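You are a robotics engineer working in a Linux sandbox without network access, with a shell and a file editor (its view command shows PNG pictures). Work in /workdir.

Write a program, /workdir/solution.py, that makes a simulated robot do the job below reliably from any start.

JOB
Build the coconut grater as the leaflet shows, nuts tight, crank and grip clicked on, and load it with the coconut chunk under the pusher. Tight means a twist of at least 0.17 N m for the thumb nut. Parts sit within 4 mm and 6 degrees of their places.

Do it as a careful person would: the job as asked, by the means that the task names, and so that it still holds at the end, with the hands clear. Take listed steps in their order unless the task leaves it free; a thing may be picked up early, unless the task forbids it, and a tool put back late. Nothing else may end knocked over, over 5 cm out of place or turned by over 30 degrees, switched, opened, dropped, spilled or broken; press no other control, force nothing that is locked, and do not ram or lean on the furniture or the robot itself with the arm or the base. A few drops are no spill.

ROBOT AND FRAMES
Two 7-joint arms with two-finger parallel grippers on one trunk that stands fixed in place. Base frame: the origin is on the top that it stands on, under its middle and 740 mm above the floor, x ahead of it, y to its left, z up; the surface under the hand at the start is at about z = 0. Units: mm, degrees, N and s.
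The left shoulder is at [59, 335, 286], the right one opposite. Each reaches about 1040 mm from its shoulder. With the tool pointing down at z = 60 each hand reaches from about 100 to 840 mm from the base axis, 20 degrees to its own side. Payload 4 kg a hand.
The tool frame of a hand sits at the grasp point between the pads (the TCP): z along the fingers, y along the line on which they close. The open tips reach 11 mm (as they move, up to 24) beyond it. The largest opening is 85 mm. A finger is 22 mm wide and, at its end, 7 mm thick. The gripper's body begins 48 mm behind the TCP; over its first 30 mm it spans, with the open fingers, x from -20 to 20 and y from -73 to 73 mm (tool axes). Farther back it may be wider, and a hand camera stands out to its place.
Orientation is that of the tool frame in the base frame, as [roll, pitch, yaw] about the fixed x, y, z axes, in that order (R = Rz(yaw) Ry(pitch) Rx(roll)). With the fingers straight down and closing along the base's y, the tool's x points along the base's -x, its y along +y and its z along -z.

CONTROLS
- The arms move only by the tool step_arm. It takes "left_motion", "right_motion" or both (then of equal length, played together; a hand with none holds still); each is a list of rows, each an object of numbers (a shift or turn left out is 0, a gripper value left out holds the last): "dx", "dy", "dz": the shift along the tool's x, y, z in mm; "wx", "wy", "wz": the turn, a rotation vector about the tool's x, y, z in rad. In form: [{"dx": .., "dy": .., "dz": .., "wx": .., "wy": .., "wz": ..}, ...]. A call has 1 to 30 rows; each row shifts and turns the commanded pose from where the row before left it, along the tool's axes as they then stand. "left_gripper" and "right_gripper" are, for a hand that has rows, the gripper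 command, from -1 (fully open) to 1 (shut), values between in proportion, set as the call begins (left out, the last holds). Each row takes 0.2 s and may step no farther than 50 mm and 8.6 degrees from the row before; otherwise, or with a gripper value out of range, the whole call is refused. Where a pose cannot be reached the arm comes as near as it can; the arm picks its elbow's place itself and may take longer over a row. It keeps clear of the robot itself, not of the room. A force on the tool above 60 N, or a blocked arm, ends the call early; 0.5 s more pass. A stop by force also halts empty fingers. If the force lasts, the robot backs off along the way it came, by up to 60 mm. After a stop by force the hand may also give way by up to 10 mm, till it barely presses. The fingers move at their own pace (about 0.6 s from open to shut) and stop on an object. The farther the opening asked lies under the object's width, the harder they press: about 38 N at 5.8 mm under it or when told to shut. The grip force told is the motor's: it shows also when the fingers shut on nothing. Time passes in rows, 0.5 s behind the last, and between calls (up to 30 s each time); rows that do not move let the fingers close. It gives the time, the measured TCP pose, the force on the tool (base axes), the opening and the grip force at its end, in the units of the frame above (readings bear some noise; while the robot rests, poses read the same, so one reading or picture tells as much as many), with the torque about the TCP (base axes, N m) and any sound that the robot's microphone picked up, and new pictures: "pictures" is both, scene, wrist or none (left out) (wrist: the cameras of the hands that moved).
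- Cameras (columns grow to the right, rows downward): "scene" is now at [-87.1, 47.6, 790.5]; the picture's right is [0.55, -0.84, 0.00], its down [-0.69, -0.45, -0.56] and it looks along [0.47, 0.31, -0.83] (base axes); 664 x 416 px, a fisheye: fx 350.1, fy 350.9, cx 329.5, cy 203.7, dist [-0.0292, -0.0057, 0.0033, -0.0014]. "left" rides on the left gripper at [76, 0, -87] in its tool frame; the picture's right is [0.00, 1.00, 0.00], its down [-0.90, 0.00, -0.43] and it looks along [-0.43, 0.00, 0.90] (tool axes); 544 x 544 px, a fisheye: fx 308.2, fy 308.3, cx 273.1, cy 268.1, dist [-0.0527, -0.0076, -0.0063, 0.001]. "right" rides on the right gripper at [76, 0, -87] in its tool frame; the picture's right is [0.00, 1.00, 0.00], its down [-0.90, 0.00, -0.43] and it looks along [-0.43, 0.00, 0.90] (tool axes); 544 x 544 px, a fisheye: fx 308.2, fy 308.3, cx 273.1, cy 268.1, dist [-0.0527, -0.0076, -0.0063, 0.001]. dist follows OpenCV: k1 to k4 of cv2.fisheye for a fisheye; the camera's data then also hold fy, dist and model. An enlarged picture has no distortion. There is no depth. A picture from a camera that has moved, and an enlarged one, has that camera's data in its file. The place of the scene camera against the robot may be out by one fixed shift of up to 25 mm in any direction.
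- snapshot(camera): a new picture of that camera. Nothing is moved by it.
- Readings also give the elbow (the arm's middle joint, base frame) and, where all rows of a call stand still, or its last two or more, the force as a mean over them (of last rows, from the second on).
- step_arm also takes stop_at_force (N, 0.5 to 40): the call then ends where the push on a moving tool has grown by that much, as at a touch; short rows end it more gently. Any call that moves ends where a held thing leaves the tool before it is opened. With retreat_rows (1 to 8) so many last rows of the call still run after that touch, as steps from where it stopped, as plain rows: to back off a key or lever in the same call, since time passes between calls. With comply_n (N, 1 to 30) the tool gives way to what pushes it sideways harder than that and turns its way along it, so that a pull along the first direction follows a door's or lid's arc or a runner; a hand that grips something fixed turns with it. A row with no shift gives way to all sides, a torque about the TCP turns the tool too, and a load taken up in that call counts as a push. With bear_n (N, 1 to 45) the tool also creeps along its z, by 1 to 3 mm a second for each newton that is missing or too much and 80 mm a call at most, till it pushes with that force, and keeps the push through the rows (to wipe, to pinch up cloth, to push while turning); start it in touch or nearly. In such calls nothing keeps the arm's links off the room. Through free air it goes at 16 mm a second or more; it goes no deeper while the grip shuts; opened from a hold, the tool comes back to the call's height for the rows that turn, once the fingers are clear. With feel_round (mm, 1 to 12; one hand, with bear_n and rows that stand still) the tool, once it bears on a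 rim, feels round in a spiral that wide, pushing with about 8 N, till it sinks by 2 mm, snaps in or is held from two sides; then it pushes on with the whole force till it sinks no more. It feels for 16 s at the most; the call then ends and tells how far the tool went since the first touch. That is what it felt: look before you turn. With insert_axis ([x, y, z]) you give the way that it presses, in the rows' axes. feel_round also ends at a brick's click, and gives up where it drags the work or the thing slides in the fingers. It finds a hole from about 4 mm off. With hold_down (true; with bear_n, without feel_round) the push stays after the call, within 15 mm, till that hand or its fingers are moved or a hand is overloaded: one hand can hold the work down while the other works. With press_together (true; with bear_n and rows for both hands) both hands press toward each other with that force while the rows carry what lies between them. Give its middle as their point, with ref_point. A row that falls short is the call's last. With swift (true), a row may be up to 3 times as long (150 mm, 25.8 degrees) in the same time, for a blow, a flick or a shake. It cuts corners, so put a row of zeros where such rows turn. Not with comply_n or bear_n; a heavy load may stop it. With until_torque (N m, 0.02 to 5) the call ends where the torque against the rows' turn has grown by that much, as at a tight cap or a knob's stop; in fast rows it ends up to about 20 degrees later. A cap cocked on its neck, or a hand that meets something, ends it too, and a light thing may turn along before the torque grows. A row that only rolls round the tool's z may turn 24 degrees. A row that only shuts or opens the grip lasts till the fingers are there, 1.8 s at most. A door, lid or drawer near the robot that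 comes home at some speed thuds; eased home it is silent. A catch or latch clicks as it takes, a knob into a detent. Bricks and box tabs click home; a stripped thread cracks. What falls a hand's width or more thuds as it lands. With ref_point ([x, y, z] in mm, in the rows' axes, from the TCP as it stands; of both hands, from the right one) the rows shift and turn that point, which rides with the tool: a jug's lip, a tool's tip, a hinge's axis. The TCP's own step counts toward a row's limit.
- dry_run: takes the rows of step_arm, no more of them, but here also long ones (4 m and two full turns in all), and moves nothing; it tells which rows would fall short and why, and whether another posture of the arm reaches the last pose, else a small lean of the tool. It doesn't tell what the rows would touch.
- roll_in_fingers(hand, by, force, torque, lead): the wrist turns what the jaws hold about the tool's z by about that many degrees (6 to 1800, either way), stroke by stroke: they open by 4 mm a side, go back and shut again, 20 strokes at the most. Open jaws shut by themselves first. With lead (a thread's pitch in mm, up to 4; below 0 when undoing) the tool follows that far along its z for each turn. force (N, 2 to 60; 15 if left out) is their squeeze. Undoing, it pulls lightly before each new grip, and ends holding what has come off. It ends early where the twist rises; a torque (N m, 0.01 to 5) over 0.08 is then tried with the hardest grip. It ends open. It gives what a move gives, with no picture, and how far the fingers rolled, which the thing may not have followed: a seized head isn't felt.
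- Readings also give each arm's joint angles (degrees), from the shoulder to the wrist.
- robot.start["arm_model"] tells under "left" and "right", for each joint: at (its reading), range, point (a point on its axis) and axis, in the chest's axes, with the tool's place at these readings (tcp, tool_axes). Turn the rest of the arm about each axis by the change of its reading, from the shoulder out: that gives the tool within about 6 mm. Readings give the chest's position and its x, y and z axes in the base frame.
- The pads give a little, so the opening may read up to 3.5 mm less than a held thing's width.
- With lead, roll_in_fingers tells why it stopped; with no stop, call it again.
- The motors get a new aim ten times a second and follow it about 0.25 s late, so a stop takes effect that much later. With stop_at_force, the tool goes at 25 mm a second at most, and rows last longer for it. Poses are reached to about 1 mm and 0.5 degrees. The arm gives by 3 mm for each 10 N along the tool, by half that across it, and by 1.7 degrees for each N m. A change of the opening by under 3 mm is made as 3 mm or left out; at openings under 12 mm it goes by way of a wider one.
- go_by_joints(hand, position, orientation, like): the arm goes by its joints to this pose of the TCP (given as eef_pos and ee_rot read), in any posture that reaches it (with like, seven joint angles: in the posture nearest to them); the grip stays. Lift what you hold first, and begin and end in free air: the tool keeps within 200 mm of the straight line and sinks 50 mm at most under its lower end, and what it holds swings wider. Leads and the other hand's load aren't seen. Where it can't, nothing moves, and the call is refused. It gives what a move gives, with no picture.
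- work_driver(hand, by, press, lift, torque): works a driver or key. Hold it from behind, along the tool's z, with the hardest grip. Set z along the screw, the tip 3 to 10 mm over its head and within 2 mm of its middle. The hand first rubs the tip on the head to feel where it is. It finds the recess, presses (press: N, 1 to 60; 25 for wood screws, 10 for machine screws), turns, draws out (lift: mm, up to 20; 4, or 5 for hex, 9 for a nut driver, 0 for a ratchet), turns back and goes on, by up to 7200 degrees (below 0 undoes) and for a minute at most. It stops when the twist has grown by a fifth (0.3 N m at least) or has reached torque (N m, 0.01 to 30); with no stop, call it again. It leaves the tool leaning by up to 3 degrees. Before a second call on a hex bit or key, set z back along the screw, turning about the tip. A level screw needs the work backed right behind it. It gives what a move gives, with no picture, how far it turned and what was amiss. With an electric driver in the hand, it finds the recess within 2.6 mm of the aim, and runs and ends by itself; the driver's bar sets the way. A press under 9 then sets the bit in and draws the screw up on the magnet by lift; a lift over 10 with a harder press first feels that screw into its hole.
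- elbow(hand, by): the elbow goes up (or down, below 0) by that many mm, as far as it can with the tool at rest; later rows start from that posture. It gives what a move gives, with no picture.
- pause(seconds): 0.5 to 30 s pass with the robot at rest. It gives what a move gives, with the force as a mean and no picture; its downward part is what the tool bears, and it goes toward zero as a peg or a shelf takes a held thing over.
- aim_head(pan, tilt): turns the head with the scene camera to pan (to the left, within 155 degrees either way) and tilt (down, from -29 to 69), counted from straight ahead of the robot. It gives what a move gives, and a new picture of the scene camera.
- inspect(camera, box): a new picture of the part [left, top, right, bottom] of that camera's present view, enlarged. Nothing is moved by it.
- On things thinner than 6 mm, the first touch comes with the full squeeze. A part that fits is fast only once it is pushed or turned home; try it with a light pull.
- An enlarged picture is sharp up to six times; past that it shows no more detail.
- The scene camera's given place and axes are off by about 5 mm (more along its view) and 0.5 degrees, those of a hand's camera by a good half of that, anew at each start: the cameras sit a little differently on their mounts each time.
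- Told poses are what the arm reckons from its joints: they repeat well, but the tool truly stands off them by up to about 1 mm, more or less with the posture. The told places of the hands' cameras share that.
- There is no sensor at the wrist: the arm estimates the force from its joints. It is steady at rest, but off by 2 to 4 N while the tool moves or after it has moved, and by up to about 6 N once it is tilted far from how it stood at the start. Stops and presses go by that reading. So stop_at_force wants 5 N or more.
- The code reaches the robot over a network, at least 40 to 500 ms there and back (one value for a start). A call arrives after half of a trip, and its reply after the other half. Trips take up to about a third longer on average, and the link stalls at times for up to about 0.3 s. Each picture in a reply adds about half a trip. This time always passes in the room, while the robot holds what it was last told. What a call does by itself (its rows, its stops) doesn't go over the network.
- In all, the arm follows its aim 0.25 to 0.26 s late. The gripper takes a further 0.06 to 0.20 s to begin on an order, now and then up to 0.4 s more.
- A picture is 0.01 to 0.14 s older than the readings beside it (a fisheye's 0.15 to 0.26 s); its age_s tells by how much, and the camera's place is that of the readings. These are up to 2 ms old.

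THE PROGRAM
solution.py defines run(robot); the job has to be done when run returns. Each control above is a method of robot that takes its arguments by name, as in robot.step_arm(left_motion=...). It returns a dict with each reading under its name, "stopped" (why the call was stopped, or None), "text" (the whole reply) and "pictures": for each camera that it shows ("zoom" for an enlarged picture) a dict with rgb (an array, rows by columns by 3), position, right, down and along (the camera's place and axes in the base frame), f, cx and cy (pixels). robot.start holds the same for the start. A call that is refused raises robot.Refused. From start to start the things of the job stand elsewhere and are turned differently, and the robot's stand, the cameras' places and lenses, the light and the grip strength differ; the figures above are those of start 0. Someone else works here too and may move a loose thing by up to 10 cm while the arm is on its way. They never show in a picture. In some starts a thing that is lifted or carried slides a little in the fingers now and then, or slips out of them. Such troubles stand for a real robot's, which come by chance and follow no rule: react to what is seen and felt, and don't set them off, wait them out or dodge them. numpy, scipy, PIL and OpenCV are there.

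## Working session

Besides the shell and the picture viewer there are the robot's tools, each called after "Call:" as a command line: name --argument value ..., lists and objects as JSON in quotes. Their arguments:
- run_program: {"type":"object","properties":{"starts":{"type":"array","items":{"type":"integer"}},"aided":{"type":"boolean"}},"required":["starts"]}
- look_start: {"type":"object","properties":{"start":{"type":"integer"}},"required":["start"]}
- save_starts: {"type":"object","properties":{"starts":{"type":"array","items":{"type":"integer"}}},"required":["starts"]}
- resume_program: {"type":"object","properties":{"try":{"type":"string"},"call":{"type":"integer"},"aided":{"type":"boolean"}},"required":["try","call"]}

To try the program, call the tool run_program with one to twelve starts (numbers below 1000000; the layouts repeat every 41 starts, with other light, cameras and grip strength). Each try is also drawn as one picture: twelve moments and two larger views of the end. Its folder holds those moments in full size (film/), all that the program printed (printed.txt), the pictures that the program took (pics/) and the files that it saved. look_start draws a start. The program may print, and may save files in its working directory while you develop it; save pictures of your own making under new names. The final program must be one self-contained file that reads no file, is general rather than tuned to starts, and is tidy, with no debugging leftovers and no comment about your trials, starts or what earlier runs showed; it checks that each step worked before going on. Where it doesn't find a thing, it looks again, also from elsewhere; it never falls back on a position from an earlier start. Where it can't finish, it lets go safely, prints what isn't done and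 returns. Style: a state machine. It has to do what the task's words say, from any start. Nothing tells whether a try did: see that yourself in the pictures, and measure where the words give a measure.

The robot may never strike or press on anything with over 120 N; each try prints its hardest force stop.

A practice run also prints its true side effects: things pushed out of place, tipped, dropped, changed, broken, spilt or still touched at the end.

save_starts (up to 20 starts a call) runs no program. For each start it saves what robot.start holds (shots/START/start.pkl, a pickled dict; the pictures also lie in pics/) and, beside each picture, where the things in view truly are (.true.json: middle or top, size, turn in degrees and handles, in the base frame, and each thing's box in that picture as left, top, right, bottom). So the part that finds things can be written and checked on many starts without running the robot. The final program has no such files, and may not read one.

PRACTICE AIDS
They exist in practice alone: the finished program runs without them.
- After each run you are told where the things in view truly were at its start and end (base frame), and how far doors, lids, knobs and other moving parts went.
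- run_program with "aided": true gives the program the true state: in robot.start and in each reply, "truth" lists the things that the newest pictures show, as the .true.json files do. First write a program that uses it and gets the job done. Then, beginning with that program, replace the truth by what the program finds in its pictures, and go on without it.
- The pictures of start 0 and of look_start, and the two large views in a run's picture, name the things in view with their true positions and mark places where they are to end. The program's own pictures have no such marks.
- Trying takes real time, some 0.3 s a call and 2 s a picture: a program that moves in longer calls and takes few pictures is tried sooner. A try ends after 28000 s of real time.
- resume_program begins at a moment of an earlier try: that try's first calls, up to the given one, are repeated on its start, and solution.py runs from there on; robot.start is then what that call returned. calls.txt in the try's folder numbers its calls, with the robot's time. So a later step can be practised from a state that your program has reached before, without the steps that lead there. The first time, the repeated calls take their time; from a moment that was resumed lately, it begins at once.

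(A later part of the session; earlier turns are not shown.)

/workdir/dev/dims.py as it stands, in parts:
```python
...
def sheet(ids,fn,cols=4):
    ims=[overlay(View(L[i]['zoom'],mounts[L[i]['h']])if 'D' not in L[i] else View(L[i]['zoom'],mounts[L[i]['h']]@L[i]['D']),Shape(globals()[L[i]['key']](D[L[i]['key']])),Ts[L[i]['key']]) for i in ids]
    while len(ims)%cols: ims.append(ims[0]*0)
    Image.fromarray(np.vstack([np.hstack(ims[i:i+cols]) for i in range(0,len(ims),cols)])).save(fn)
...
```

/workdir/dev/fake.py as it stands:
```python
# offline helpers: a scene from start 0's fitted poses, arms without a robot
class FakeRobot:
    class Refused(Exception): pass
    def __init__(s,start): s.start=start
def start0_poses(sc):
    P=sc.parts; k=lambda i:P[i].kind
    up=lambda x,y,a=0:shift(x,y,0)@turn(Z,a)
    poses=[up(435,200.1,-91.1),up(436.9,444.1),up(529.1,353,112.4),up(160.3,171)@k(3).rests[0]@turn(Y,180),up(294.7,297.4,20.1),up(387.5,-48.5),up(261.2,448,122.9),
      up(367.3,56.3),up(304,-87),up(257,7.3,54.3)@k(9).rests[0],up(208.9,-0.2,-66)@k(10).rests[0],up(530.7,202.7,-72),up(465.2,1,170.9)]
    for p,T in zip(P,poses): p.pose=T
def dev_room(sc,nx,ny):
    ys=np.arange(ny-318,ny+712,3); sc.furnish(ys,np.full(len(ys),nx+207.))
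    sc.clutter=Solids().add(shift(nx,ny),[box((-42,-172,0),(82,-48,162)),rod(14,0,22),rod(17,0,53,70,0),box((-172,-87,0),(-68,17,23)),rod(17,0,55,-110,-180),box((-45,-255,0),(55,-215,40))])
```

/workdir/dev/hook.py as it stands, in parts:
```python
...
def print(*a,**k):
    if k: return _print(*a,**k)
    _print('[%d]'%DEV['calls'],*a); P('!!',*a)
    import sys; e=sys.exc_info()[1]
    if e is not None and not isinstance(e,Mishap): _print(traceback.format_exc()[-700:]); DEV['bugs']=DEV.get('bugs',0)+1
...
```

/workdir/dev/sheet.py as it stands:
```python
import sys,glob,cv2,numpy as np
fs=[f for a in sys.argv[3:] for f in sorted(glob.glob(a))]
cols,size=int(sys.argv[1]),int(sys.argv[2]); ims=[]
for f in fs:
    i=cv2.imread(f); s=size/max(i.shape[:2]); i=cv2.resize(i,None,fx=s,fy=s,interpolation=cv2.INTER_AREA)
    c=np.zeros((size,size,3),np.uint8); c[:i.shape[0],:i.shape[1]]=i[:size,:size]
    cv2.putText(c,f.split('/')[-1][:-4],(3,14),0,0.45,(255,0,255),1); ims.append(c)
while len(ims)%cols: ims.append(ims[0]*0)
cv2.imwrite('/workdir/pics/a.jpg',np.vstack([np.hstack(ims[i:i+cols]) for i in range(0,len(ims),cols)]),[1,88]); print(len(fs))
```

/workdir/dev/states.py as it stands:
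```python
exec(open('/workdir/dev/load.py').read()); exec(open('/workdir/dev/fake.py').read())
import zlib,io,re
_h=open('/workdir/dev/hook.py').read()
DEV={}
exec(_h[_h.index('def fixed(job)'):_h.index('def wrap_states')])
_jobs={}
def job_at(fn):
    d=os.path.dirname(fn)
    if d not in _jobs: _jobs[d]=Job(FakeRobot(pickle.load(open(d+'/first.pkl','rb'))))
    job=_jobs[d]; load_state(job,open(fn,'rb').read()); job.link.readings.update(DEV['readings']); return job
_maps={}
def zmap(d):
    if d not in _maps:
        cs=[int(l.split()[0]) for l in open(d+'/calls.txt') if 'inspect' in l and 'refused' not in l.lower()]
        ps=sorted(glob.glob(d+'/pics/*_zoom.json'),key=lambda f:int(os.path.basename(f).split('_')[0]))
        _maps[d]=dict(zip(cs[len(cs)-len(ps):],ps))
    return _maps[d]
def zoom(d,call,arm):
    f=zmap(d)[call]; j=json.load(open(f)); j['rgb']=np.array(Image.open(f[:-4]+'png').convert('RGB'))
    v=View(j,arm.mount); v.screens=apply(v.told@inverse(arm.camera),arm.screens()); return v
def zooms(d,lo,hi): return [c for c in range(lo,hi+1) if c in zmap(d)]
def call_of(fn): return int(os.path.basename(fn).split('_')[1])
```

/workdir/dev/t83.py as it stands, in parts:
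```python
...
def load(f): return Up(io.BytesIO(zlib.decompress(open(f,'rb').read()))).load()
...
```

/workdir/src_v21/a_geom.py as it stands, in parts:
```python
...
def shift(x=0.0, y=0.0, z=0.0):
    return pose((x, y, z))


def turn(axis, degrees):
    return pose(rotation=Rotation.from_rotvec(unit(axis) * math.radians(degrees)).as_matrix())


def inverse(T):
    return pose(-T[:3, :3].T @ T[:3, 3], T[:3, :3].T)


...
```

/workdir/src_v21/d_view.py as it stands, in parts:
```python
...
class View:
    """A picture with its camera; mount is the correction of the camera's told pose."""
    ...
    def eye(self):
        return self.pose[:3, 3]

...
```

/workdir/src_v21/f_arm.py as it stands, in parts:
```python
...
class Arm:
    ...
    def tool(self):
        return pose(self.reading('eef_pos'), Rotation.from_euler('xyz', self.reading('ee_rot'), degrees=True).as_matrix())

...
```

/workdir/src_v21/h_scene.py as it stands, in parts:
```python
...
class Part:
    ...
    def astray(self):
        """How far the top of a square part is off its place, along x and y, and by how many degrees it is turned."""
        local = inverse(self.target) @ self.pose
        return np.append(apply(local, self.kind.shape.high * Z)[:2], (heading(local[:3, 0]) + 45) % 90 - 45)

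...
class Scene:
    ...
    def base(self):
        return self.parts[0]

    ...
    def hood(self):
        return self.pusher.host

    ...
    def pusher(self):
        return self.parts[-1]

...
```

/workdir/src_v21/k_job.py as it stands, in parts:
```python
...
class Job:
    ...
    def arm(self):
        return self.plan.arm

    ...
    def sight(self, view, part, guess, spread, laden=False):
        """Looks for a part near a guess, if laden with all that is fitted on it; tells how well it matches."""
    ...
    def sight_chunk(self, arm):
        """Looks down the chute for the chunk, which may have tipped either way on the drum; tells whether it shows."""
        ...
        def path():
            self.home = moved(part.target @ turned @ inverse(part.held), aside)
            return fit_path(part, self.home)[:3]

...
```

View /workdir/runs/077_start603/film.png

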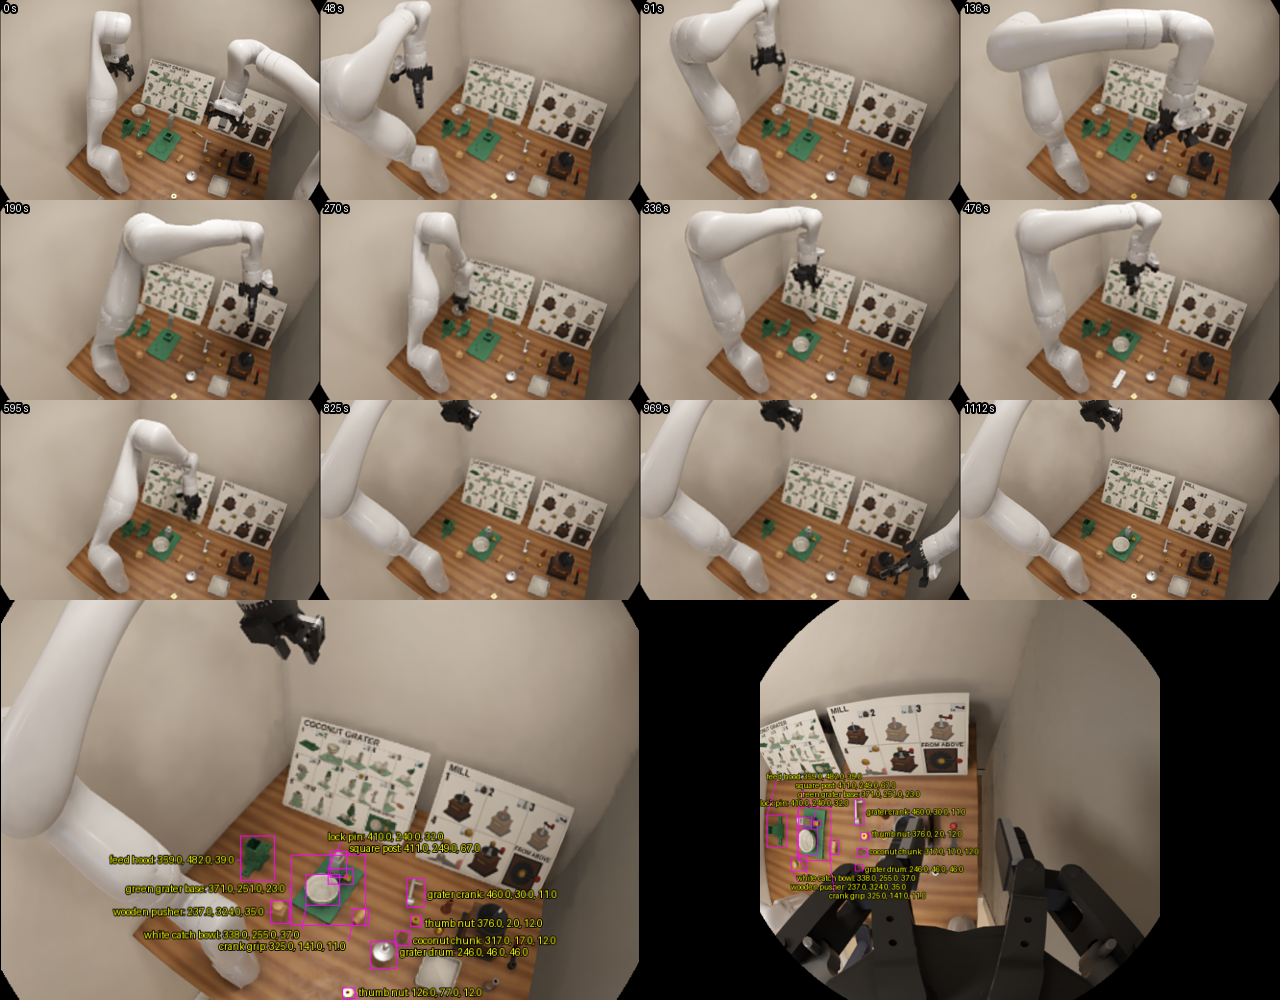

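```bash
cd /workdir && python3 - <<'E'
exec(open('/workdir/dev/states.py').read())
d='runs/077_start603'; job=job_at('runs/068_start309/state_0201_CHOOSE.pkl'); arm=job.arms[0]
L={int(l.split()[0]):l.split() for l in open(d+'/calls.txt') if l[0].isdigit()}
out=''
for call,l in L.items():
    if not 600<float(l[1])<800: continue
    if call in zmap(d):
        f=zmap(d)[call]; j=json.load(open(f)); j['rgb']=np.array(Image.open(f[:-4]+'png').convert('RGB')); v=View(j,np.eye(4)); tool=v.told@inverse(arm.camera)
        print(out,'|',call,l[1],os.path.basename(f)[:4],tool[:3,3].round(),'z',tool[:3,2]); out=''
    else: out+=l[3][:2]+' '
E
```

```text
 | 230 600.3 270_ [535. 155.  70.] z [-0.08 -0.25 -0.97]
st st st st  | 235 610.5 275_ [531. 142. 211.] z [-0.07 -0.25 -0.97]
go go  | 238 619.7 278_ [401. 149. 118.] z [ 0.02  0.26 -0.96]
 | 239 620.5 279_ [401. 149. 118.] z [ 0.02  0.26 -0.96]
 | 240 621.1 280_ [401. 149. 118.] z [ 0.02  0.26 -0.96]
st  | 242 623.8 282_ [402. 146.  50.] z [ 0.03  0.29 -0.96]
st st st st st  | 248 637.2 289_ [404. 179. 152.] z [ 0.03  0.28 -0.96]
go go go st  | 253 646.3 294_ [409. 390. 137.] z [-0.26 -0.01 -0.97]
st  | 255 649.0 296_ [395. 389.  79.] z [-0.26 -0.01 -0.97]
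st st st st  | 260 659.1 301_ [383. 389. 210.] z [-0.26 -0.01 -0.97]
go go st go go sn  | 267 683.9 309_ [127. -97. 345.] z [-0.08 -0.08 -0.99]
 | 268 687.6 310_ [126. -97. 345.] z [-0.08 -0.08 -0.99]
go go go go go go  | 275 705.3 318_ [  78. -207.  244.] z [ 0.18 -0.08 -0.98]
go go go go go st st st st st go go go go sn  | 291 753.3 335_ [ 133. -205.  345.] z [-0.08 -0.08 -0.99]
 | 292 757.1 336_ [ 133. -205.  345.] z [-0.08 -0.08 -0.99]
 | 293 757.7 337_ [ 133. -205.  345.] z [-0.08 -0.08 -0.99]
go go go go  | 298 773.4 342_ [ 120. -183.  235.] z [ 0.14 -0.21 -0.97]
```

```bash
cd /workdir && d=runs/077_start603/pics; ls $d | grep -E "^3(0|1|2|3|4|5|6)" | grep png | tr '\n' ' '; python3 dev/sheet.py 4 330 $(ls $d/3[0-5]*.png | head -12); sed -n 258,312p runs/077_start603/calls.txt | awk '{printf "%s:%s:%s ",$1,$2,substr($4,1,2)}'; sed -n 140,240p src/g_plan.py
```

```text
301_zoom.png 308_left.png 309_zoom.png 310_zoom.png 318_zoom.png 334_left.png 335_zoom.png 336_zoom.png 337_zoom.png 342_zoom.png 355_left.png 356_zoom.png 357_zoom.png 358_zoom.png 364_zoom.png 369_zoom.png 12
258:656.3:st 259:658.7:st 260:659.1:in 261:667.9:go 262:671.6:go 263:673.7:st 264:678.4:go 265:682.9:go 266:683.2:sn 267:683.9:in 268:687.6:in 269:690.5:go 270:693.0:go 271:698.1:go 272:700.6:go 273:702.8:go 274:705.0:go 275:705.3:in 276:715.2:go 277:717.7:go 278:720.5:go 279:723.3:go 280:726.0:go 281:728.1:st 282:730.1:st 283:733.0:st 284:737.3:st 285:742.4:st 286:745.0:go 287:747.5:go 288:749.9:go 289:752.3:go 290:752.6:sn 291:753.3:in 292:757.1:in 293:757.7:in 294:761.5:go 295:764.0:go 296:770.3:go 297:773.0:go 298:773.4:in 299:782.1:go 300:784.6:go 301:786.8:go 302:788.9:go 303:790.4:st 304:792.4:st 305:795.3:st 306:799.6:st 307:804.8:st 308:809.0:go 309:812.9:go 310:813.3:sn 311:813.9:in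 312:817.8:in     targets = np.tile(tools, (len(places), 1, 1))
    targets[:, :3, 3] = np.concatenate(places)
    found, arrived, _ = chain.track(np.tile(joints, (len(places), 1)), targets, 8)
    planar = [np.where([1, 0, 1, 0, 0, 0, 0], end, joints[2]) for end in (start, goal)]
    return np.concatenate([joints[1:-1], planar, found[arrived], forecourts(arm, start, solids), forecourts(arm, goal, solids)])


def scattered(arm, start, goal, solids):
    """Postures strewn round two others, near and far."""
    spreads = np.radians(np.geomspace(8, 45, 300))[:, None] * np.random.default_rng(0).normal(size=(300, 7))
    return np.concatenate([usable(arm, posture + spreads, solids)[::2][:70] for posture in (start, goal)])


def cheapest_way(arm, nodes, solids):
    """A cheap way over the postures from the first to the last, or None; the search grows greedier as it goes on."""
    last = len(nodes) - 1
    spent, before, done = np.full(len(nodes), np.inf), np.zeros(len(nodes), int), np.zeros(len(nodes), bool)
    ahead = least_prices(nodes, nodes[last])
    spent[0] = ahead[last] = 0
    for step in range(50):
        hopes = np.where(done, np.inf, spent + max(1, 3 * step - 33) * ahead)
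        k = hopes.argmin()
        if k == last or not np.isfinite(hopes[k]):
            break
        done[k] = True
        least = spent[k] + least_prices(nodes, nodes[k])
        live = np.flatnonzero(~done & (least < spent) & (least + ahead < spent[last]))
        if len(live):
            totals = spent[k] + leg_prices(arm, np.tile(nodes[k], (len(live), 1)), nodes[live], solids)
            before[live[totals < spent[live]]] = k
            spent[live] = np.minimum(spent[live], totals)
    if not np.isfinite(spent[last]):
        return None
    way = [last]
    while way[0]:
        way.insert(0, before[way[0]])
    return nodes[way]


def route(arm, start, goal, solids):
    """The postures by which the arm gets from start to goal, or None."""
    if leg_prices(arm, start[None], goal[None], solids)[0] < 3.2:
        return [goal]
    nodes = usable(arm, waypoints(arm, start, goal, solids), solids)
    way = cheapest_way(arm, np.vstack([goal, nodes, start]), solids)
    if way is None:
        way = cheapest_way(arm, np.vstack([goal, nodes, scattered(arm, start, goal, solids), start]), solids)
    return None if way is None else [*way[-2:0:-1], goal]


def room_toward(arm, ends, solids, begin=0.0):
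    """The room that the arm keeps on short straight moves of its tool, from a share of the way on."""
    joints, arrived, links = arm.chain.track(np.tile(arm.joints, (len(ends), 1)), ends, 6)
    paths, spheres = np.stack([arm.tool + begin * (ends - arm.tool), ends], 1), arm.spheres()
    room = np.minimum.reduce([room_for(paths, spheres, solids), above_table(paths, spheres),
                              arm_clearance(arm.chain, ends, links, solids)])
    return np.where(arrived & (arm.chain.margin(joints) > 6), room, -np.inf)


def peek(arm, part, solids):
    """A pose close by from which the camera sees the host's peg, past the fingers and the part in them."""
    middle = part.host.pose @ shift(*part.peg_middle) @ swing(Z, part.way)
    spots = apply(middle, [12 * level(a) + z * part.travel * Z for a in range(0, 360, 45) for z in (-0.5, 0, 0.5)])
    screens = np.concatenate([arm.screens(), apply(part.held, part.kind.shape.triangles)])
    offsets = np.array([(x, y, 0) for x in (0, -30, -60) for y in (0, 35, -35, 70, -70)])
    tools = np.array([arm.tool @ shift(*offset) for offset in offsets])
    room = room_toward(arm, tools, solids)
    merit = np.where(room >= min(room[0], 8) - 1, -0.001 * np.linalg.norm(offsets, axis=1), -np.inf)
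    for k, T in enumerate(tools):
        camera = T @ arm.camera
        ray = middle[:3, 3] - camera[:3, 3]
        merit[k] += unhidden(apply(inverse(T), spots), arm.camera[:3, 3], screens).mean() \
            - 0.003 * angle_between(ray, -Z) - (angle_between(ray, camera[:3, 2]) > 40)
    return tools[merit.argmax()]


def vantages(arm, target, distance, slants):
    """Tool poses from which the camera sees a point clear of the fingers, priced by how far off the slants they are."""
    ways = [Z] + [apply(turn(level(a), tilt), Z) for tilt in (15, 30, 45, 58) for a in range(0, 360, 30)]
    tools = [tool_pose(target + distance * way, -way, level(roll)) @ turn(X, -19) @ inverse(arm.camera)
             for way in ways for roll in range(0, 360, 45)]
    return np.array(tools), np.repeat([(min(angle_between(way, s) for s in slants) / 15) ** 2 for way in ways], 8)


def arm_solids(arm, *all_joints, margin=0.0):
    """The room that an arm takes up in these postures."""
    chain = arm.chain
    hand = np.array([(0, 0, -5, 36), (0, 34, -62, 40), (0, -34, -62, 40), (0, 0, -115, 52), (0, 0, -160, 52),
                     (85, 0, -104, 32), (64, 0, -158, 52)], float)
    tools, points, _ = chain.forward(np.array(all_joints))
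    centres = np.concatenate([chain.link_spheres(points), placed(hand, tools)], 1)
    radii = np.concatenate([chain.radii, hand[:, 3]]) + margin
    return Solids(balls=[np.append(centre, radius) for posture in centres for centre, radius in zip(posture, radii)])
```

View /workdir/pics/a.jpg

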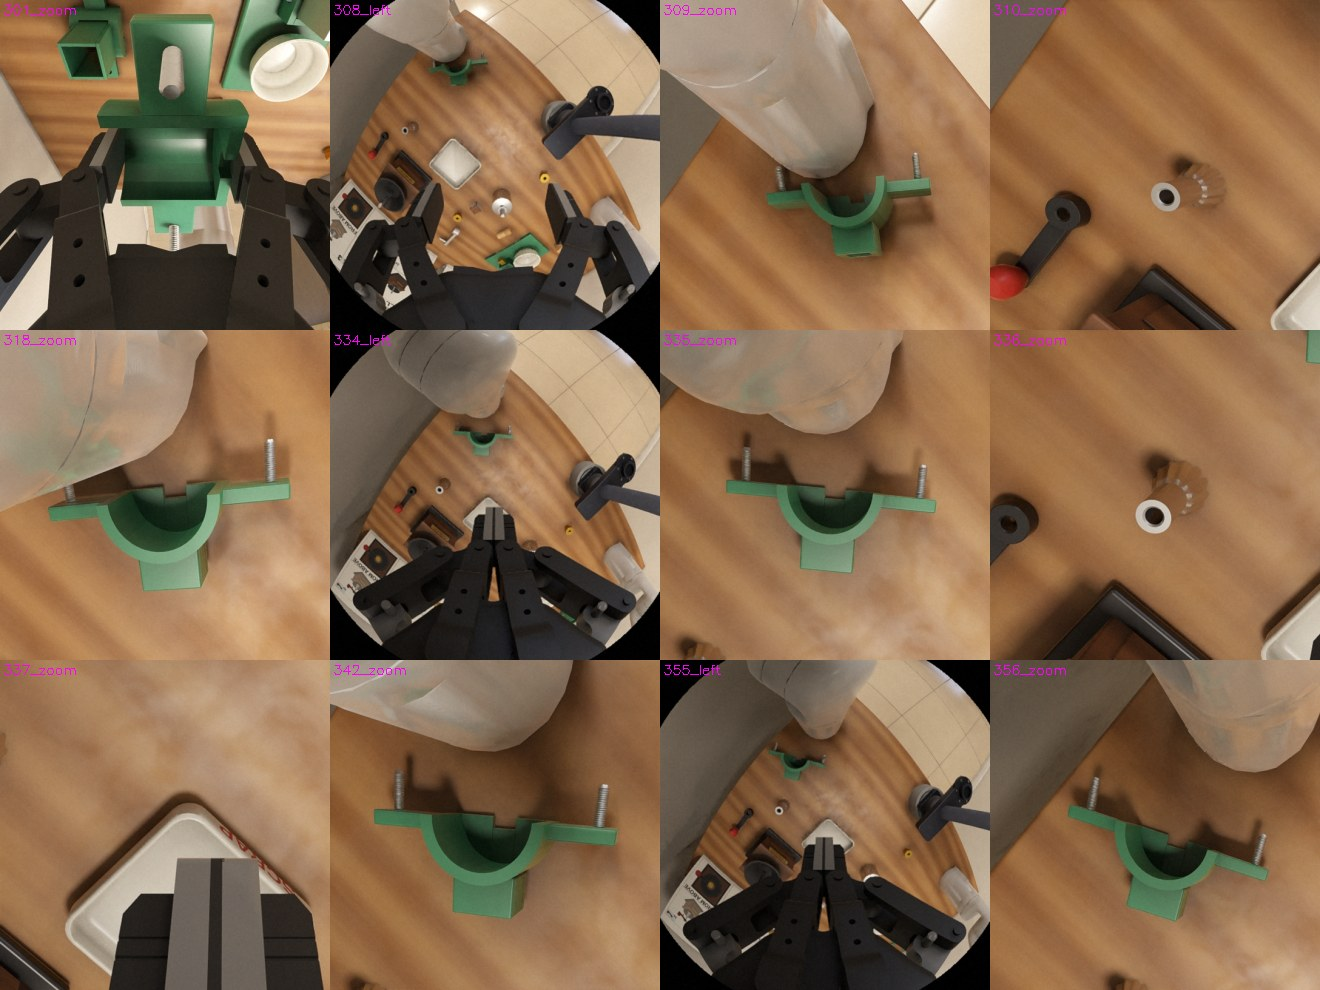

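```bash
cd /workdir && python3 - <<'E'
exec(open('/workdir/dev/states.py').read())
d='runs/077_start603'; job=job_at('runs/068_start309/state_0201_CHOOSE.pkl'); arm=job.arms[0]
L={int(l.split()[0]):l.split() for l in open(d+'/calls.txt') if l[0].isdigit()}
out=''
for call,l in L.items():
    if not 800<float(l[1])<900: continue
    if call in zmap(d):
        f=zmap(d)[call]; j=json.load(open(f)); j['rgb']=np.array(Image.open(f[:-4]+'png').convert('RGB')); v=View(j,np.eye(4)); tool=v.told@inverse(arm.camera)
        print(out,'|',call,l[1],os.path.basename(f)[:4],tool[:3,3].round(),'z',tool[:3,2]); out=''
    else: out+=l[3][:2]+' '
E
d=runs/077_start603/pics; python3 dev/sheet.py 4 330 $(ls $d/3[6-9]*.png | head -8); ls -d runs/0[67]*_start* | awk -F'start' '$2%41==29'
```

```text
st go go sn  | 311 813.9 356_ [ 167. -209.  345.] z [-0.08 -0.08 -0.99]
 | 312 817.8 357_ [ 167. -209.  345.] z [-0.08 -0.08 -0.99]
 | 313 818.4 358_ [ 167. -209.  345.] z [-0.08 -0.08 -0.99]
go go go go  | 318 833.2 364_ [ 217. -248.  238.] z [-0.08 -0.08 -0.99]
go go go st  | 323 852.9 369_ [ 193. -285.  151.] z [-0. -0. -1.]
st  | 325 855.6 371_ [ 195. -284.   90.] z [-0. -0. -1.]
st st st st st st go go sn  | 335 877.1 382_ [ 172. -230.  345.] z [-0.   -0.11 -0.99]
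 | 336 877.6 383_ [ 172. -230.  345.] z [-0.   -0.11 -0.99]
 | 337 878.2 384_ [ 172. -230.  345.] z [-0.   -0.11 -0.99]
go sn  | 340 880.7 387_ [ 172. -230.  345.] z [-0.   -0.11 -0.99]
 | 341 881.3 388_ [ 172. -230.  345.] z [-0.   -0.11 -0.99]
 | 342 881.9 389_ [ 172. -230.  345.] z [-0.   -0.11 -0.99]
go sn  | 345 887.0 392_ [ 216. -203.  355.] z [-0.08 -0.08 -0.99]
 | 346 887.6 393_ [ 216. -203.  355.] z [-0.08 -0.08 -0.99]
 | 347 888.2 394_ [ 216. -203.  355.] z [-0.08 -0.08 -0.99]
 | 348 888.8 395_ [ 216. -203.  355.] z [-0.08 -0.08 -0.99]
go go sn  | 352 894.1 399_ [ 448. -183.  355.] z [-0.   -0.12 -0.99]
 | 353 894.7 400_ [ 448. -183.  355.] z [-0.   -0.12 -0.99]
 | 354 895.3 401_ [ 448. -183.  355.] z [-0.   -0.12 -0.99]
8
runs/068_start316
runs/077_start603
```

View /workdir/pics/a.jpg

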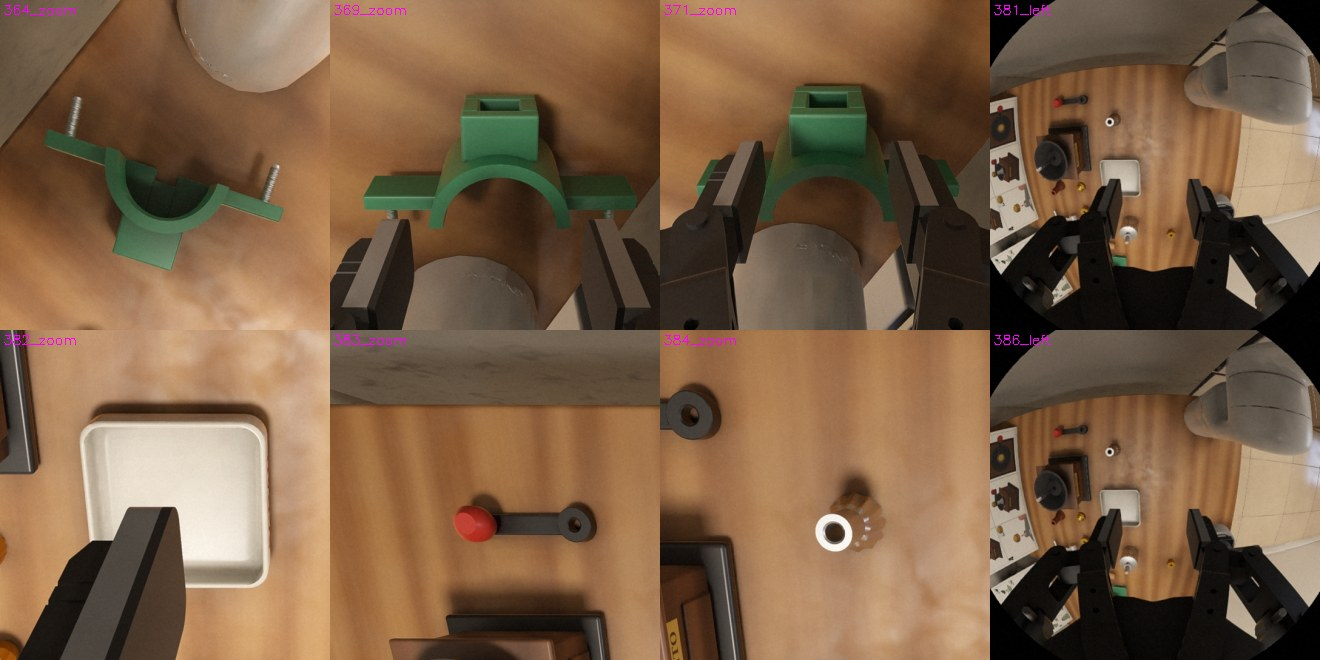

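```bash
cd /workdir; for f in 80 81 82 83; do echo "--- $f"; head -c 900 dev/t$f.py; done; cat dev/e36.py | head -40
```

```text
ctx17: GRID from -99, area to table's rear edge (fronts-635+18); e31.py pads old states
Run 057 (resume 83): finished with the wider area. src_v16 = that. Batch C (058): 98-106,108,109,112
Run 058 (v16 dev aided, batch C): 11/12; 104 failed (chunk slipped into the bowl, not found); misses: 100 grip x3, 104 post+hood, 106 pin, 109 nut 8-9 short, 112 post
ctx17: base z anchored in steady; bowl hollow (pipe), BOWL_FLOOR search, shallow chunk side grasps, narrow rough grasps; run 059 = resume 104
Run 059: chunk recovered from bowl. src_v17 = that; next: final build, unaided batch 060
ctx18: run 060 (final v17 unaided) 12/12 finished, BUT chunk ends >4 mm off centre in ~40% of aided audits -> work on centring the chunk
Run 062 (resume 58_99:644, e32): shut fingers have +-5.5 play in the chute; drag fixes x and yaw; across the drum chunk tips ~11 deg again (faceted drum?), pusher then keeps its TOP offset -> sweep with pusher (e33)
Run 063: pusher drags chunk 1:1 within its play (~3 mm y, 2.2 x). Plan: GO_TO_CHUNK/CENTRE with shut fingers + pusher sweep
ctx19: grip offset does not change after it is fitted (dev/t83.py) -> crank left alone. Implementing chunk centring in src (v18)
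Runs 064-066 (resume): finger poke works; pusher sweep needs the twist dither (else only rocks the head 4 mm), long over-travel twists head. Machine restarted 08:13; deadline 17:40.
src_v18 = centring; batch 067 = dev e34.py aided on 288,290,293,295,297,300,302,305,308,311,315,318 (dev/ck.sh runs/067*)
--- 80
exec(open('/workdir/dev/states.py').read())
d='/workdir/runs/058_start104'; job=job_at(d+'/state_0665_SEARCH.pkl')
ims=[]
for c in zooms(d,665,812):
    l=[x for x in open(d+'/calls.txt') if x.split()[0]==str(c)][0]
    arm=job.arms['right' in l]; v=zoom(d,c,arm); p=v.project(np.array([450,225,32.]))
    if v.shows(p,20) and v.scale(np.array([450,225,32.]))>1.5: ims.append(v.rgb); print(c,v.eye.round())
sheet(ims[:6],'/workdir/pics/a.jpg',3,400)
--- 81
exec(open('/workdir/dev/states.py').read())
d='/workdir/runs/058_start104'; job=job_at(d+'/state_0665_SEARCH.pkl'); sc=job.scene
print('cover',len(cover(sc.bowl.kind.solids,np.eye(4))),'rough',len(sc.bowl.kind.rough_grasps))
blob=apply(sc.bowl.target,BOWL_FLOOR); part=sc.parts[-2]
for c in (669,686,690,741):
    l=[x for x in open(d+'/calls.txt') if x.split()[0]==str(c)][0]
    arm=job.arms['right' in l]; v=zoom(d,c,arm)
    s=recognise(v,blob,[(part.kind,r) for r in part.kind.rests])
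    s2=job.scout.bettered(sc.screened(v,about=s.middle),s)
    print(c,'%.2f %.2f'%(s.merit,s2.merit),show(s2.pose),s2.middle,s2.propped,len(s2.rivals),s2.clashes(sc.bowl))
    if c==690: best=s2
job.scout.sightings=[best]; print(job.scout.assign(),part.doubtful)
t=time.time(); P=Planner(sc,part,job.arms); plans=P.fetch_plans(); print(time.time()-t,[(p.arm.side,round(p.price,1),p.path[1][:3,2].round(2).toli--- 82
# smoke test of code paths with a kinematic dummy robot that replays arbitrary pictures
exec(open('/workdir/dev/states.py').read())
d='runs/058_start98'; job=job_at(d+'/'+os.path.basename(sorted(glob.glob(d+'/state_*_SEARCH.pkl'))[0])); sc=job.scene; R=job.link.robot; rd=job.link.readings
def pic(f):
    j=json.load(open(f)); j['rgb']=np.array(Image.open(f[:-4]+'png').convert('RGB')); return j
Zp=pic(zmap(d)[zooms(d,578,600)[0]]); Wp=pic(sorted(glob.glob(d+'/pics/*_left.json'))[3])
def arm_of(s): return job.arms[s=='right']
def posed(p,arm):
    C=arm.tool@arm.camera; return {**p,'position':C[:3,3],'right':C[:3,0],'down':C[:3,1],'along':C[:3,2]}
def go(hand,position,orientation,like): return {hand+'_eef_pos':position,hand+'_ee_rot':orientation,hand+'_joint angles':like,'text':'','stopped':None}
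R.go_by_joints=go
R.inspect=lambda camera,box:{'text':'','pictures':{'zoom':posed(Zp,arm_of(ca--- 83
# true grip offset (base frame y) through the last states, against what the program believed
import glob,pickle,zlib,io,sys,numpy as np
class Any:
    def __init__(s,*a,**k): pass
class Up(pickle.Unpickler):
    def persistent_load(s,k):
        k=eval(k); return type(k[1],(Any,),{}) if k[0]=='cls' else k
def load(f): return Up(io.BytesIO(zlib.decompress(open(f,'rb').read()))).load()
def tr(d,n):
    t=[t for t in d['readings'].get('truth',[]) if t['name'].endswith(n)]; return t[0] if t else None
for d in sorted(glob.glob(sys.argv[1])):
    fs=sorted(glob.glob(d+'/state_*.pkl'))[-26:]; out=[]; B=None
    for f in fs:
        try: s=load(f)
        except Exception as e: out.append(repr(e)[:30]); continue
        parts=s['job']['scene'].parts; grip=parts[-3]
        b=tr(s,'base')
        if b: B=b
        if not grip.fitted or not any(k in f for k in('CHOOSE','INSERT','DONE')) or B is No# practice only: logs the true place of the chunk while it is centred
DEV.update(mishaps=20,cpu=2000,simtime=3600)
def truth_of(name):
    ts=[t for t in DEV['link'].readings.get('truth',[]) if t['name'].endswith(name)]
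    return ts[0] if ts else None
class DevJob(Job):
    def resumed(self,st): vars(self).setdefault('centrings',0); self.scene.pusher.halt=8
    def true_rel(self,snap=True):
        if 'truth' not in self.link.readings: return ''
        if snap: self.link.call('snapshot',camera='scene')
        b,h,c,p=map(truth_of,('base','hood','chunk','pusher')); out=''
        H=self.scene.hood.ideal; R=H[:3,:3]; at=apply(H,(0,0,39))
        if b: at=np.array(b['centre'])+apply(turn(Z,b['yaw']),(40,0,0))
        if h: out+=' hood %s y%.0f'%(((h['centre']-at)@R).round(1)[:2],wrap(h['yaw']-heading(R[:,0])))
        if h and c: out+=' chunk %s y%.0f t%s'%(((np.array(c['centre'])-h['centre'])@R).round(1)[:2],(c['yaw']-h['yaw']+45)%90-45,c['tilt'])
        if h and p and np.linalg.norm(np.array(p['centre'])-h['centre'])<70: out+=' pusher %s t%s'%(((np.array(p['centre'])-h['centre'])@R).round(1),p['tilt'])
        g=truth_of('grip')
        if g and b: out+=' grip %.1f'%((np.array(g['centre'])-at)@R)[1]
        return out
    def sight_chunk(self,arm):
        DEV['quiet']=True; DEV['scores']=[]; r=Job.sight_chunk(self,arm); DEV['quiet']=False; c=self.scene.chunk
        P('CK see',r,'%.2f %.2f'%(DEV['scores'][0][1],max(s for _,s in DEV['scores'][1:])),c.astray,'tilt %.0f'%angle_between(c.pose[:3,2],Z),'toolx',(arm.tool[:3,0]@c.target[:3,:3]).round()[:2],'|',self.true_rel(False))
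        return r
    def seat_pusher(self):
        arm=self.arm; R=self.scene.hood.ideal[:3,:3]; follow=arm.follow; f0=arm.force; n=[0]; home=self.home
        def logged(rows,*a,**k):
            s=follow(rows,*a,**k); n[0]+=1
            if n[0]>1: P('CK  aim',((rows[-1]-home)[:3,3]@R).round(1)[1:],'tool',((arm.tool-home)[:3,3]@R).round(1)[1:],'F',((arm.force-f0)@R).round()[1:],s or '',self.true_rel())
            return s
        arm.follow=logged
        try: return Job.seat_pusher(self)
        finally: del arm.follow
    def finish(self):
        P('CK end',self.true_rel()); return Job.finish(self)
```

```bash
cd /workdir; cat > dev/t97.py <<'E'
exec(open('/workdir/dev/states.py').read())
D={543:((426,280,-79),(433,240)),555:((438,191,-105),(427,152)),602:((395,123,-84),(398,83)),604:((460,148,112),(445,186)),605:((421,105,-103),(412,65)),606:((370,195,-88),(370,155)),607:((0,0,5),(411,266)),608:((449,106,-80),(456,66)),609:((400,104,180),(359,105)),610:((415,163,90),(415,203)),611:((395,211,-93),(393,172))}
job=job_at(sorted(glob.glob('runs/075_start505/state_*_FINISH.pkl'))[0]); sc=job.scene; sc.pusher.lost=True; sc.pusher.fitted=False; ims=[]
for s,(b,h) in D.items():
    d='runs/077_start%d'%s; H=shift(*h,150.5)@turn(Z,b[2]); out=[]
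    for call in sorted(zmap(d))[-32:]:
        f=zmap(d)[call]; j=json.load(open(f)); j['rgb']=np.array(Image.open(f[:-4]+'png').convert('RGB')); v=View(j,np.eye(4)); tool=v.told@inverse(job.arms[0].camera)
        if abs(tool[2,3]-272.5)>2.5 or abs(np.linalg.norm(tool[:2,3]-h)-70)>5 or tool[2,2]>-0.995: continue
        sc.base.pose=H@inverse(sc.hood.ideal)@sc.base.pose
        for p in sc.parts[1:]: p.pose=p.target
        job.sight(v,sc.hood,sc.hood.pose,(4,4,2,0.7,0.7,2))
        class A: look=staticmethod(lambda *a:v)
        ok=job.sight_chunk(A); c=sc.chunk; L=inverse(c.target)@c.pose
        out.append('%d:%s %s t%.0f'%(call,'' if ok else '?',c.astray.round(1).tolist(),np.degrees(L[1,2])))
        if s in (602,604,606,543): ims.append(v.rgb)
    print(s,' | '.join(out),flush=True)
sheet(ims[:12],'pics/a.jpg',4,300)
E
python3 dev/t97.py; grep -h "CK" runs/075_start505/log.txt runs/075_start492/log.txt | cut -c1-190; for d in runs/075*; do echo $d $(grep "CK see" $d/log.txt | tail -1 | cut -d' ' -f5-) "=>" $(grep "CK end" $d/log.txt| cut -d' ' -f5-) | cut -c6-230; done
```

```text
543 626: [-0.9, -6.0, 0.3] t-10 | 637: [0.4, -4.9, 0.3] t-10
555 745: [-1.2, -3.0, 2.5] t-5 | 756: [-0.3, -2.5, 3.7] t-5 | 767: [0.1, -1.1, 0.5] t-1
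602 677: [-4.2, -6.7, -0.7] t-10 | 688: [-4.4, 5.5, 0.3] t9 | 699: [-4.0, 5.2, 1.8] t10 | 710: [-3.6, 1.0, 3.6] t1
604 708: [0.3, -3.4, 1.2] t-5 | 719: [0.1, -3.1, 1.4] t-5
605 629: [-0.6, -2.0, 0.5] t-5
606 620: [-2.5, 5.4, 0.2] t10 | 630: [-2.5, 5.1, -2.8] t10 | 640: [-1.2, 5.1, -3.8] t10 | 650: [-0.4, 5.4, -1.7] t10
607 593: [-4.2, -3.4, 0.8] t-5 | 605: [-2.8, -0.3, -2.3] t-0 | 617: [-2.7, -0.2, -9.0] t-0 | 629: [-2.7, 0.0, -9.4] t-0
608 631: [1.9, 4.1, 4.1] t6 | 642: [0.7, 4.9, -1.3] t6
609 669: [-2.1, 6.2, -0.4] t10 | 680: [-1.3, 1.7, 0.0] t4 | 691: [-0.3, -2.4, -0.1] t-5
610 689: [-0.4, 5.1, -0.4] t9 | 700: [0.0, 4.2, -1.1] t9
611 643: [-0.8, 3.0, -1.5] t5 | 654: [-0.6, 3.2, 0.1] t5
[559 1168s] CLICK crank 
[634 1325s] CLICK crank grip 
[676 1401s] CHECK_CHUNK coconut chunk 
[677 1401s] CK see True 0.89 0.99 [ 0.1 -5.5  1.6] tilt 9 toolx [ 1. -0.] |  hood [ 0.6 -0.2] y-0 chunk [ 0.1 -3. ] y2 t7 grip 5.0
[687 1421s] CHECK_CHUNK coconut chunk 
[688 1421s] CK see True 0.92 0.94 [-0.  -5.5 -2.6] tilt 9 toolx [ 1. -0.] |  hood [ 0.6 -0.2] y-0 chunk [ 0.1 -4. ] y-3 t1 grip 6.0
[698 1440s] CHECK_CHUNK coconut chunk 
[699 1440s] CK see True 0.91 0.99 [ 0.4 -0.3  0.7] tilt 0 toolx [ 1. -0.] |  hood [ 0.6 -0.2] y-0 chunk [ 0. -1.] y1 t6 grip 6.0
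[721 1479s] CK  aim [-0.2  2.6] tool [-0.5  1.5] F [-0. -1.]   hood [ 0.6 -0.2] y-0 chunk [ 0. -2.] y1 t1 pusher [-0.1 -1.  44. ] t1 grip 6.0
[723 1481s] CK  aim [0.2 0.1] tool [-0.   1.1] F [-1.  4.]   hood [ 0.6 -0.2] y-0 chunk [ 0. -2.] y1 t1 pusher [-0.1  0.  44. ] t1 grip 6.0
[725 1482s] CK  aim [ 0.4 -0.4] tool [-0.   1.1] F [-1.  4.]   hood [ 0.6 -0.2] y-0 chunk [ 0. -2.] y1 t1 pusher [-0.1  0.  44. ] t1 grip 6.0
[731 1489s] CK end  hood [ 0.6 -0.2] y-0 chunk [ 0. -1.] y1 t2 pusher [-0.2  2.  44. ] t2 grip 7.0
[601 1329s] CLICK crank 
[643 1424s] CLICK crank grip 
[681 1496s] CHECK_CHUNK coconut chunk 
[682 1496s] CK see True 0.88 0.99 [-4.8  5.5  0.2] tilt 10 toolx [-1.  0.] |  hood [-1.5  0.5] y0 chunk [-4.1  4.9] y0 t1 grip -0.7
[692 1517s] CHECK_CHUNK coconut chunk 
[693 1517s] CK see True 0.91 0.98 [-4.3  5.1  1.3] tilt 9 toolx [-1.  0.] |  hood [-0.5  0.5] y0 chunk [-5.1  3.9] y1 t3 grip 0.3
[704 1539s] CHECK_CHUNK coconut chunk 
[705 1539s] CK see True 0.92 1.00 [-2.6 -0.3  1.7] tilt 0 toolx [-1. -0.] |  hood [-0.5  0.5] y0 chunk [-3.  -0.1] y2 t5 grip -1.7
[715 1559s] CHECK_CHUNK coconut chunk 
[716 1559s] CK see True 0.88 0.99 [-1.4 -1.5  0.4] tilt 1 toolx [-1. -0.] |  hood [-0.5  0.5] y0 chunk [-1. -1.] y1 t5 grip -1.7
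[735 1590s] CK  aim [-1.   2.6] tool [-1.   2.6] F [ 0. -1.]   hood [-0.5  0.5] y0 chunk [-1. -1.] y1 t5 pusher [ 0.9 -1.  45. ] t1 grip -1.8
[737 1592s] CK  aim [0.8 0.1] tool [1.5 1.4] F [-1.  2.]   hood [-0.5  0.5] y0 chunk [-1. -0.] y-1 t1 pusher [ 0.9  1.  44. ] t1 grip -1.8
[739 1593s] CK  aim [ 1.8 -0.4] tool [2.  1.4] F [-1.  3.]   hood [0.5 1.6] y0 chunk [-2. -0.] y-1 t1 pusher [ 0.9  1.  44. ] t1 grip -1.8
[745 1601s] CK end  hood [-0.5  0.5] y0 chunk [-2. -1.] y-1 t3 pusher [ 0.9 -2.  44. ] t3 grip -1.8
075_start492 True 0.88 0.99 [-1.4 -1.5 0.4] tilt 1 toolx [-1. -0.] | hood [-0.5 0.5] y0 chunk [-1. -1.] y1 t5 grip -1.7 => hood [-0.5 0.5] y0 chunk [-2. -1.] y-1 t3 pusher [ 0.9 -2. 44. ] t3 grip -1.8
075_start493 True 0.88 0.98 [-1.2 -0.5 1. ] tilt 0 toolx [ 0. -1.] | hood [-0.4 -0.9] y0 chunk [-1. 0.2] y1 t8 grip 1.1 => hood [-0.4 -0.9] y0 chunk [-0.5 -1.9] y3 t3 pusher [ 1.6 -1.5 44. ] t3 grip 0.9
075_start495 True 0.88 1.00 [ 0.7 -0.7 -0.9] tilt 1 toolx [0. 1.] | hood [-2.1 0.1] y-0 chunk [ 0. -0.] y-1 t1 grip -1.0 => hood [-2.1 0.1] y-0 chunk [ 0. -0.] y-1 t1 pusher [-1.3 2. 44. ] t1 grip -2.0
075_start498 True 0.89 1.00 [ 0.1 -0.8 0.2] tilt 1 toolx [0. 1.] | hood [ 0.8 -0.1] y0 chunk [-1. 1.] y0 t8 grip 1.5 => hood [ 0.8 -0.1] y0 chunk [-0.9 2. ] y0 t4 pusher [-0.1 -1. 44. ] t4 grip 1.4
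075_start500 True 0.82 0.99 [-0.1 4.4 1.6] tilt 9 toolx [0. 1.] | hood [-0.7 0.3] y1 chunk [0. 3.] y1 t10 grip 2.3 => hood [-0.7 0.3] y1 chunk [0. 2.] y1 t3 pusher [ 0.8 1.1 44. ] t3 grip 2.3
075_start504 True 0.88 0.99 [ 0.1 2.5 -1.8] tilt 4 toolx [0. 1.] | hood [2. 0.3] y0 chunk [-0. 2.] y-1 t3 grip 1.3 => hood [ 2. -0.7] y1 chunk [-0. 2.] y-2 t3 pusher [ 1. 1.9 44. ] t3 grip 2.0
075_start505 True 0.91 0.99 [ 0.4 -0.3 0.7] tilt 0 toolx [ 1. -0.] | hood [ 0.6 -0.2] y-0 chunk [ 0. -1.] y1 t6 grip 6.0 => hood [ 0.6 -0.2] y-0 chunk [ 0. -1.] y1 t2 pusher [-0.2 2. 44. ] t2 grip 7.0
075_start510 True 0.85 0.98 [-1.1 3.6 0.2] tilt 5 toolx [1. 0.] | hood [-0.6 0.1] y2 chunk [-1.9 3. ] y-1 t3 grip 3.6 => hood [-0.6 0.1] y1 chunk [-1.9 2. ] y0 t3 pusher [ 0.9 0.9 44. ] t3 grip 3.7
075_start513 True 0.88 0.99 [ 0.6 1.1 -0. ] tilt 1 toolx [-1. 0.] | hood [-0.1 -0.3] y0 chunk [-0.1 1. ] y0 t3 grip -4.4 => hood [-0.1 -0.3] y0 chunk [ 0. -0.] y-1 t1 pusher [ 0.7 1.2 44. ] t1 grip -4.3
075_start515 True 0.84 0.99 [ 1.2 -0.5 -1.3] tilt 0 toolx [0. 1.] | hood [-0.3 -0. ] y-0 chunk [ 0.9 -1.1] y-1 t2 grip -1.6 => hood [-0.3 -0. ] y-0 chunk [ 0.9 -1.1] y-1 t2 pusher [-1. 1.1 44. ] t2 grip -1.5
075_start525 True 0.85 1.00 [ 1. -1.5 -1.6] tilt 5 toolx [ 0. -1.] | hood [-0.2 0.3] y-0 chunk [ 1. -0.1] y-1 t4 grip 4.7 => hood [-0.2 0.3] y-0 chunk [1.1 0.9] y-2 t3 pusher [-0.3 -2.1 44. ] t3 grip 3.6
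075_start528 True 0.87 0.99 [-2.1 -5.2 -0.2] tilt 10 toolx [1. 0.] | hood [-0.4 -0.5] y-0 chunk [-2. -4.] y0 t8 grip 2.9 => hood [-0.4 -0.5] y0 chunk [-2. -3.] y0 t4 pusher [ 0.9 -1.9 44. ] t4 grip 3.2
```

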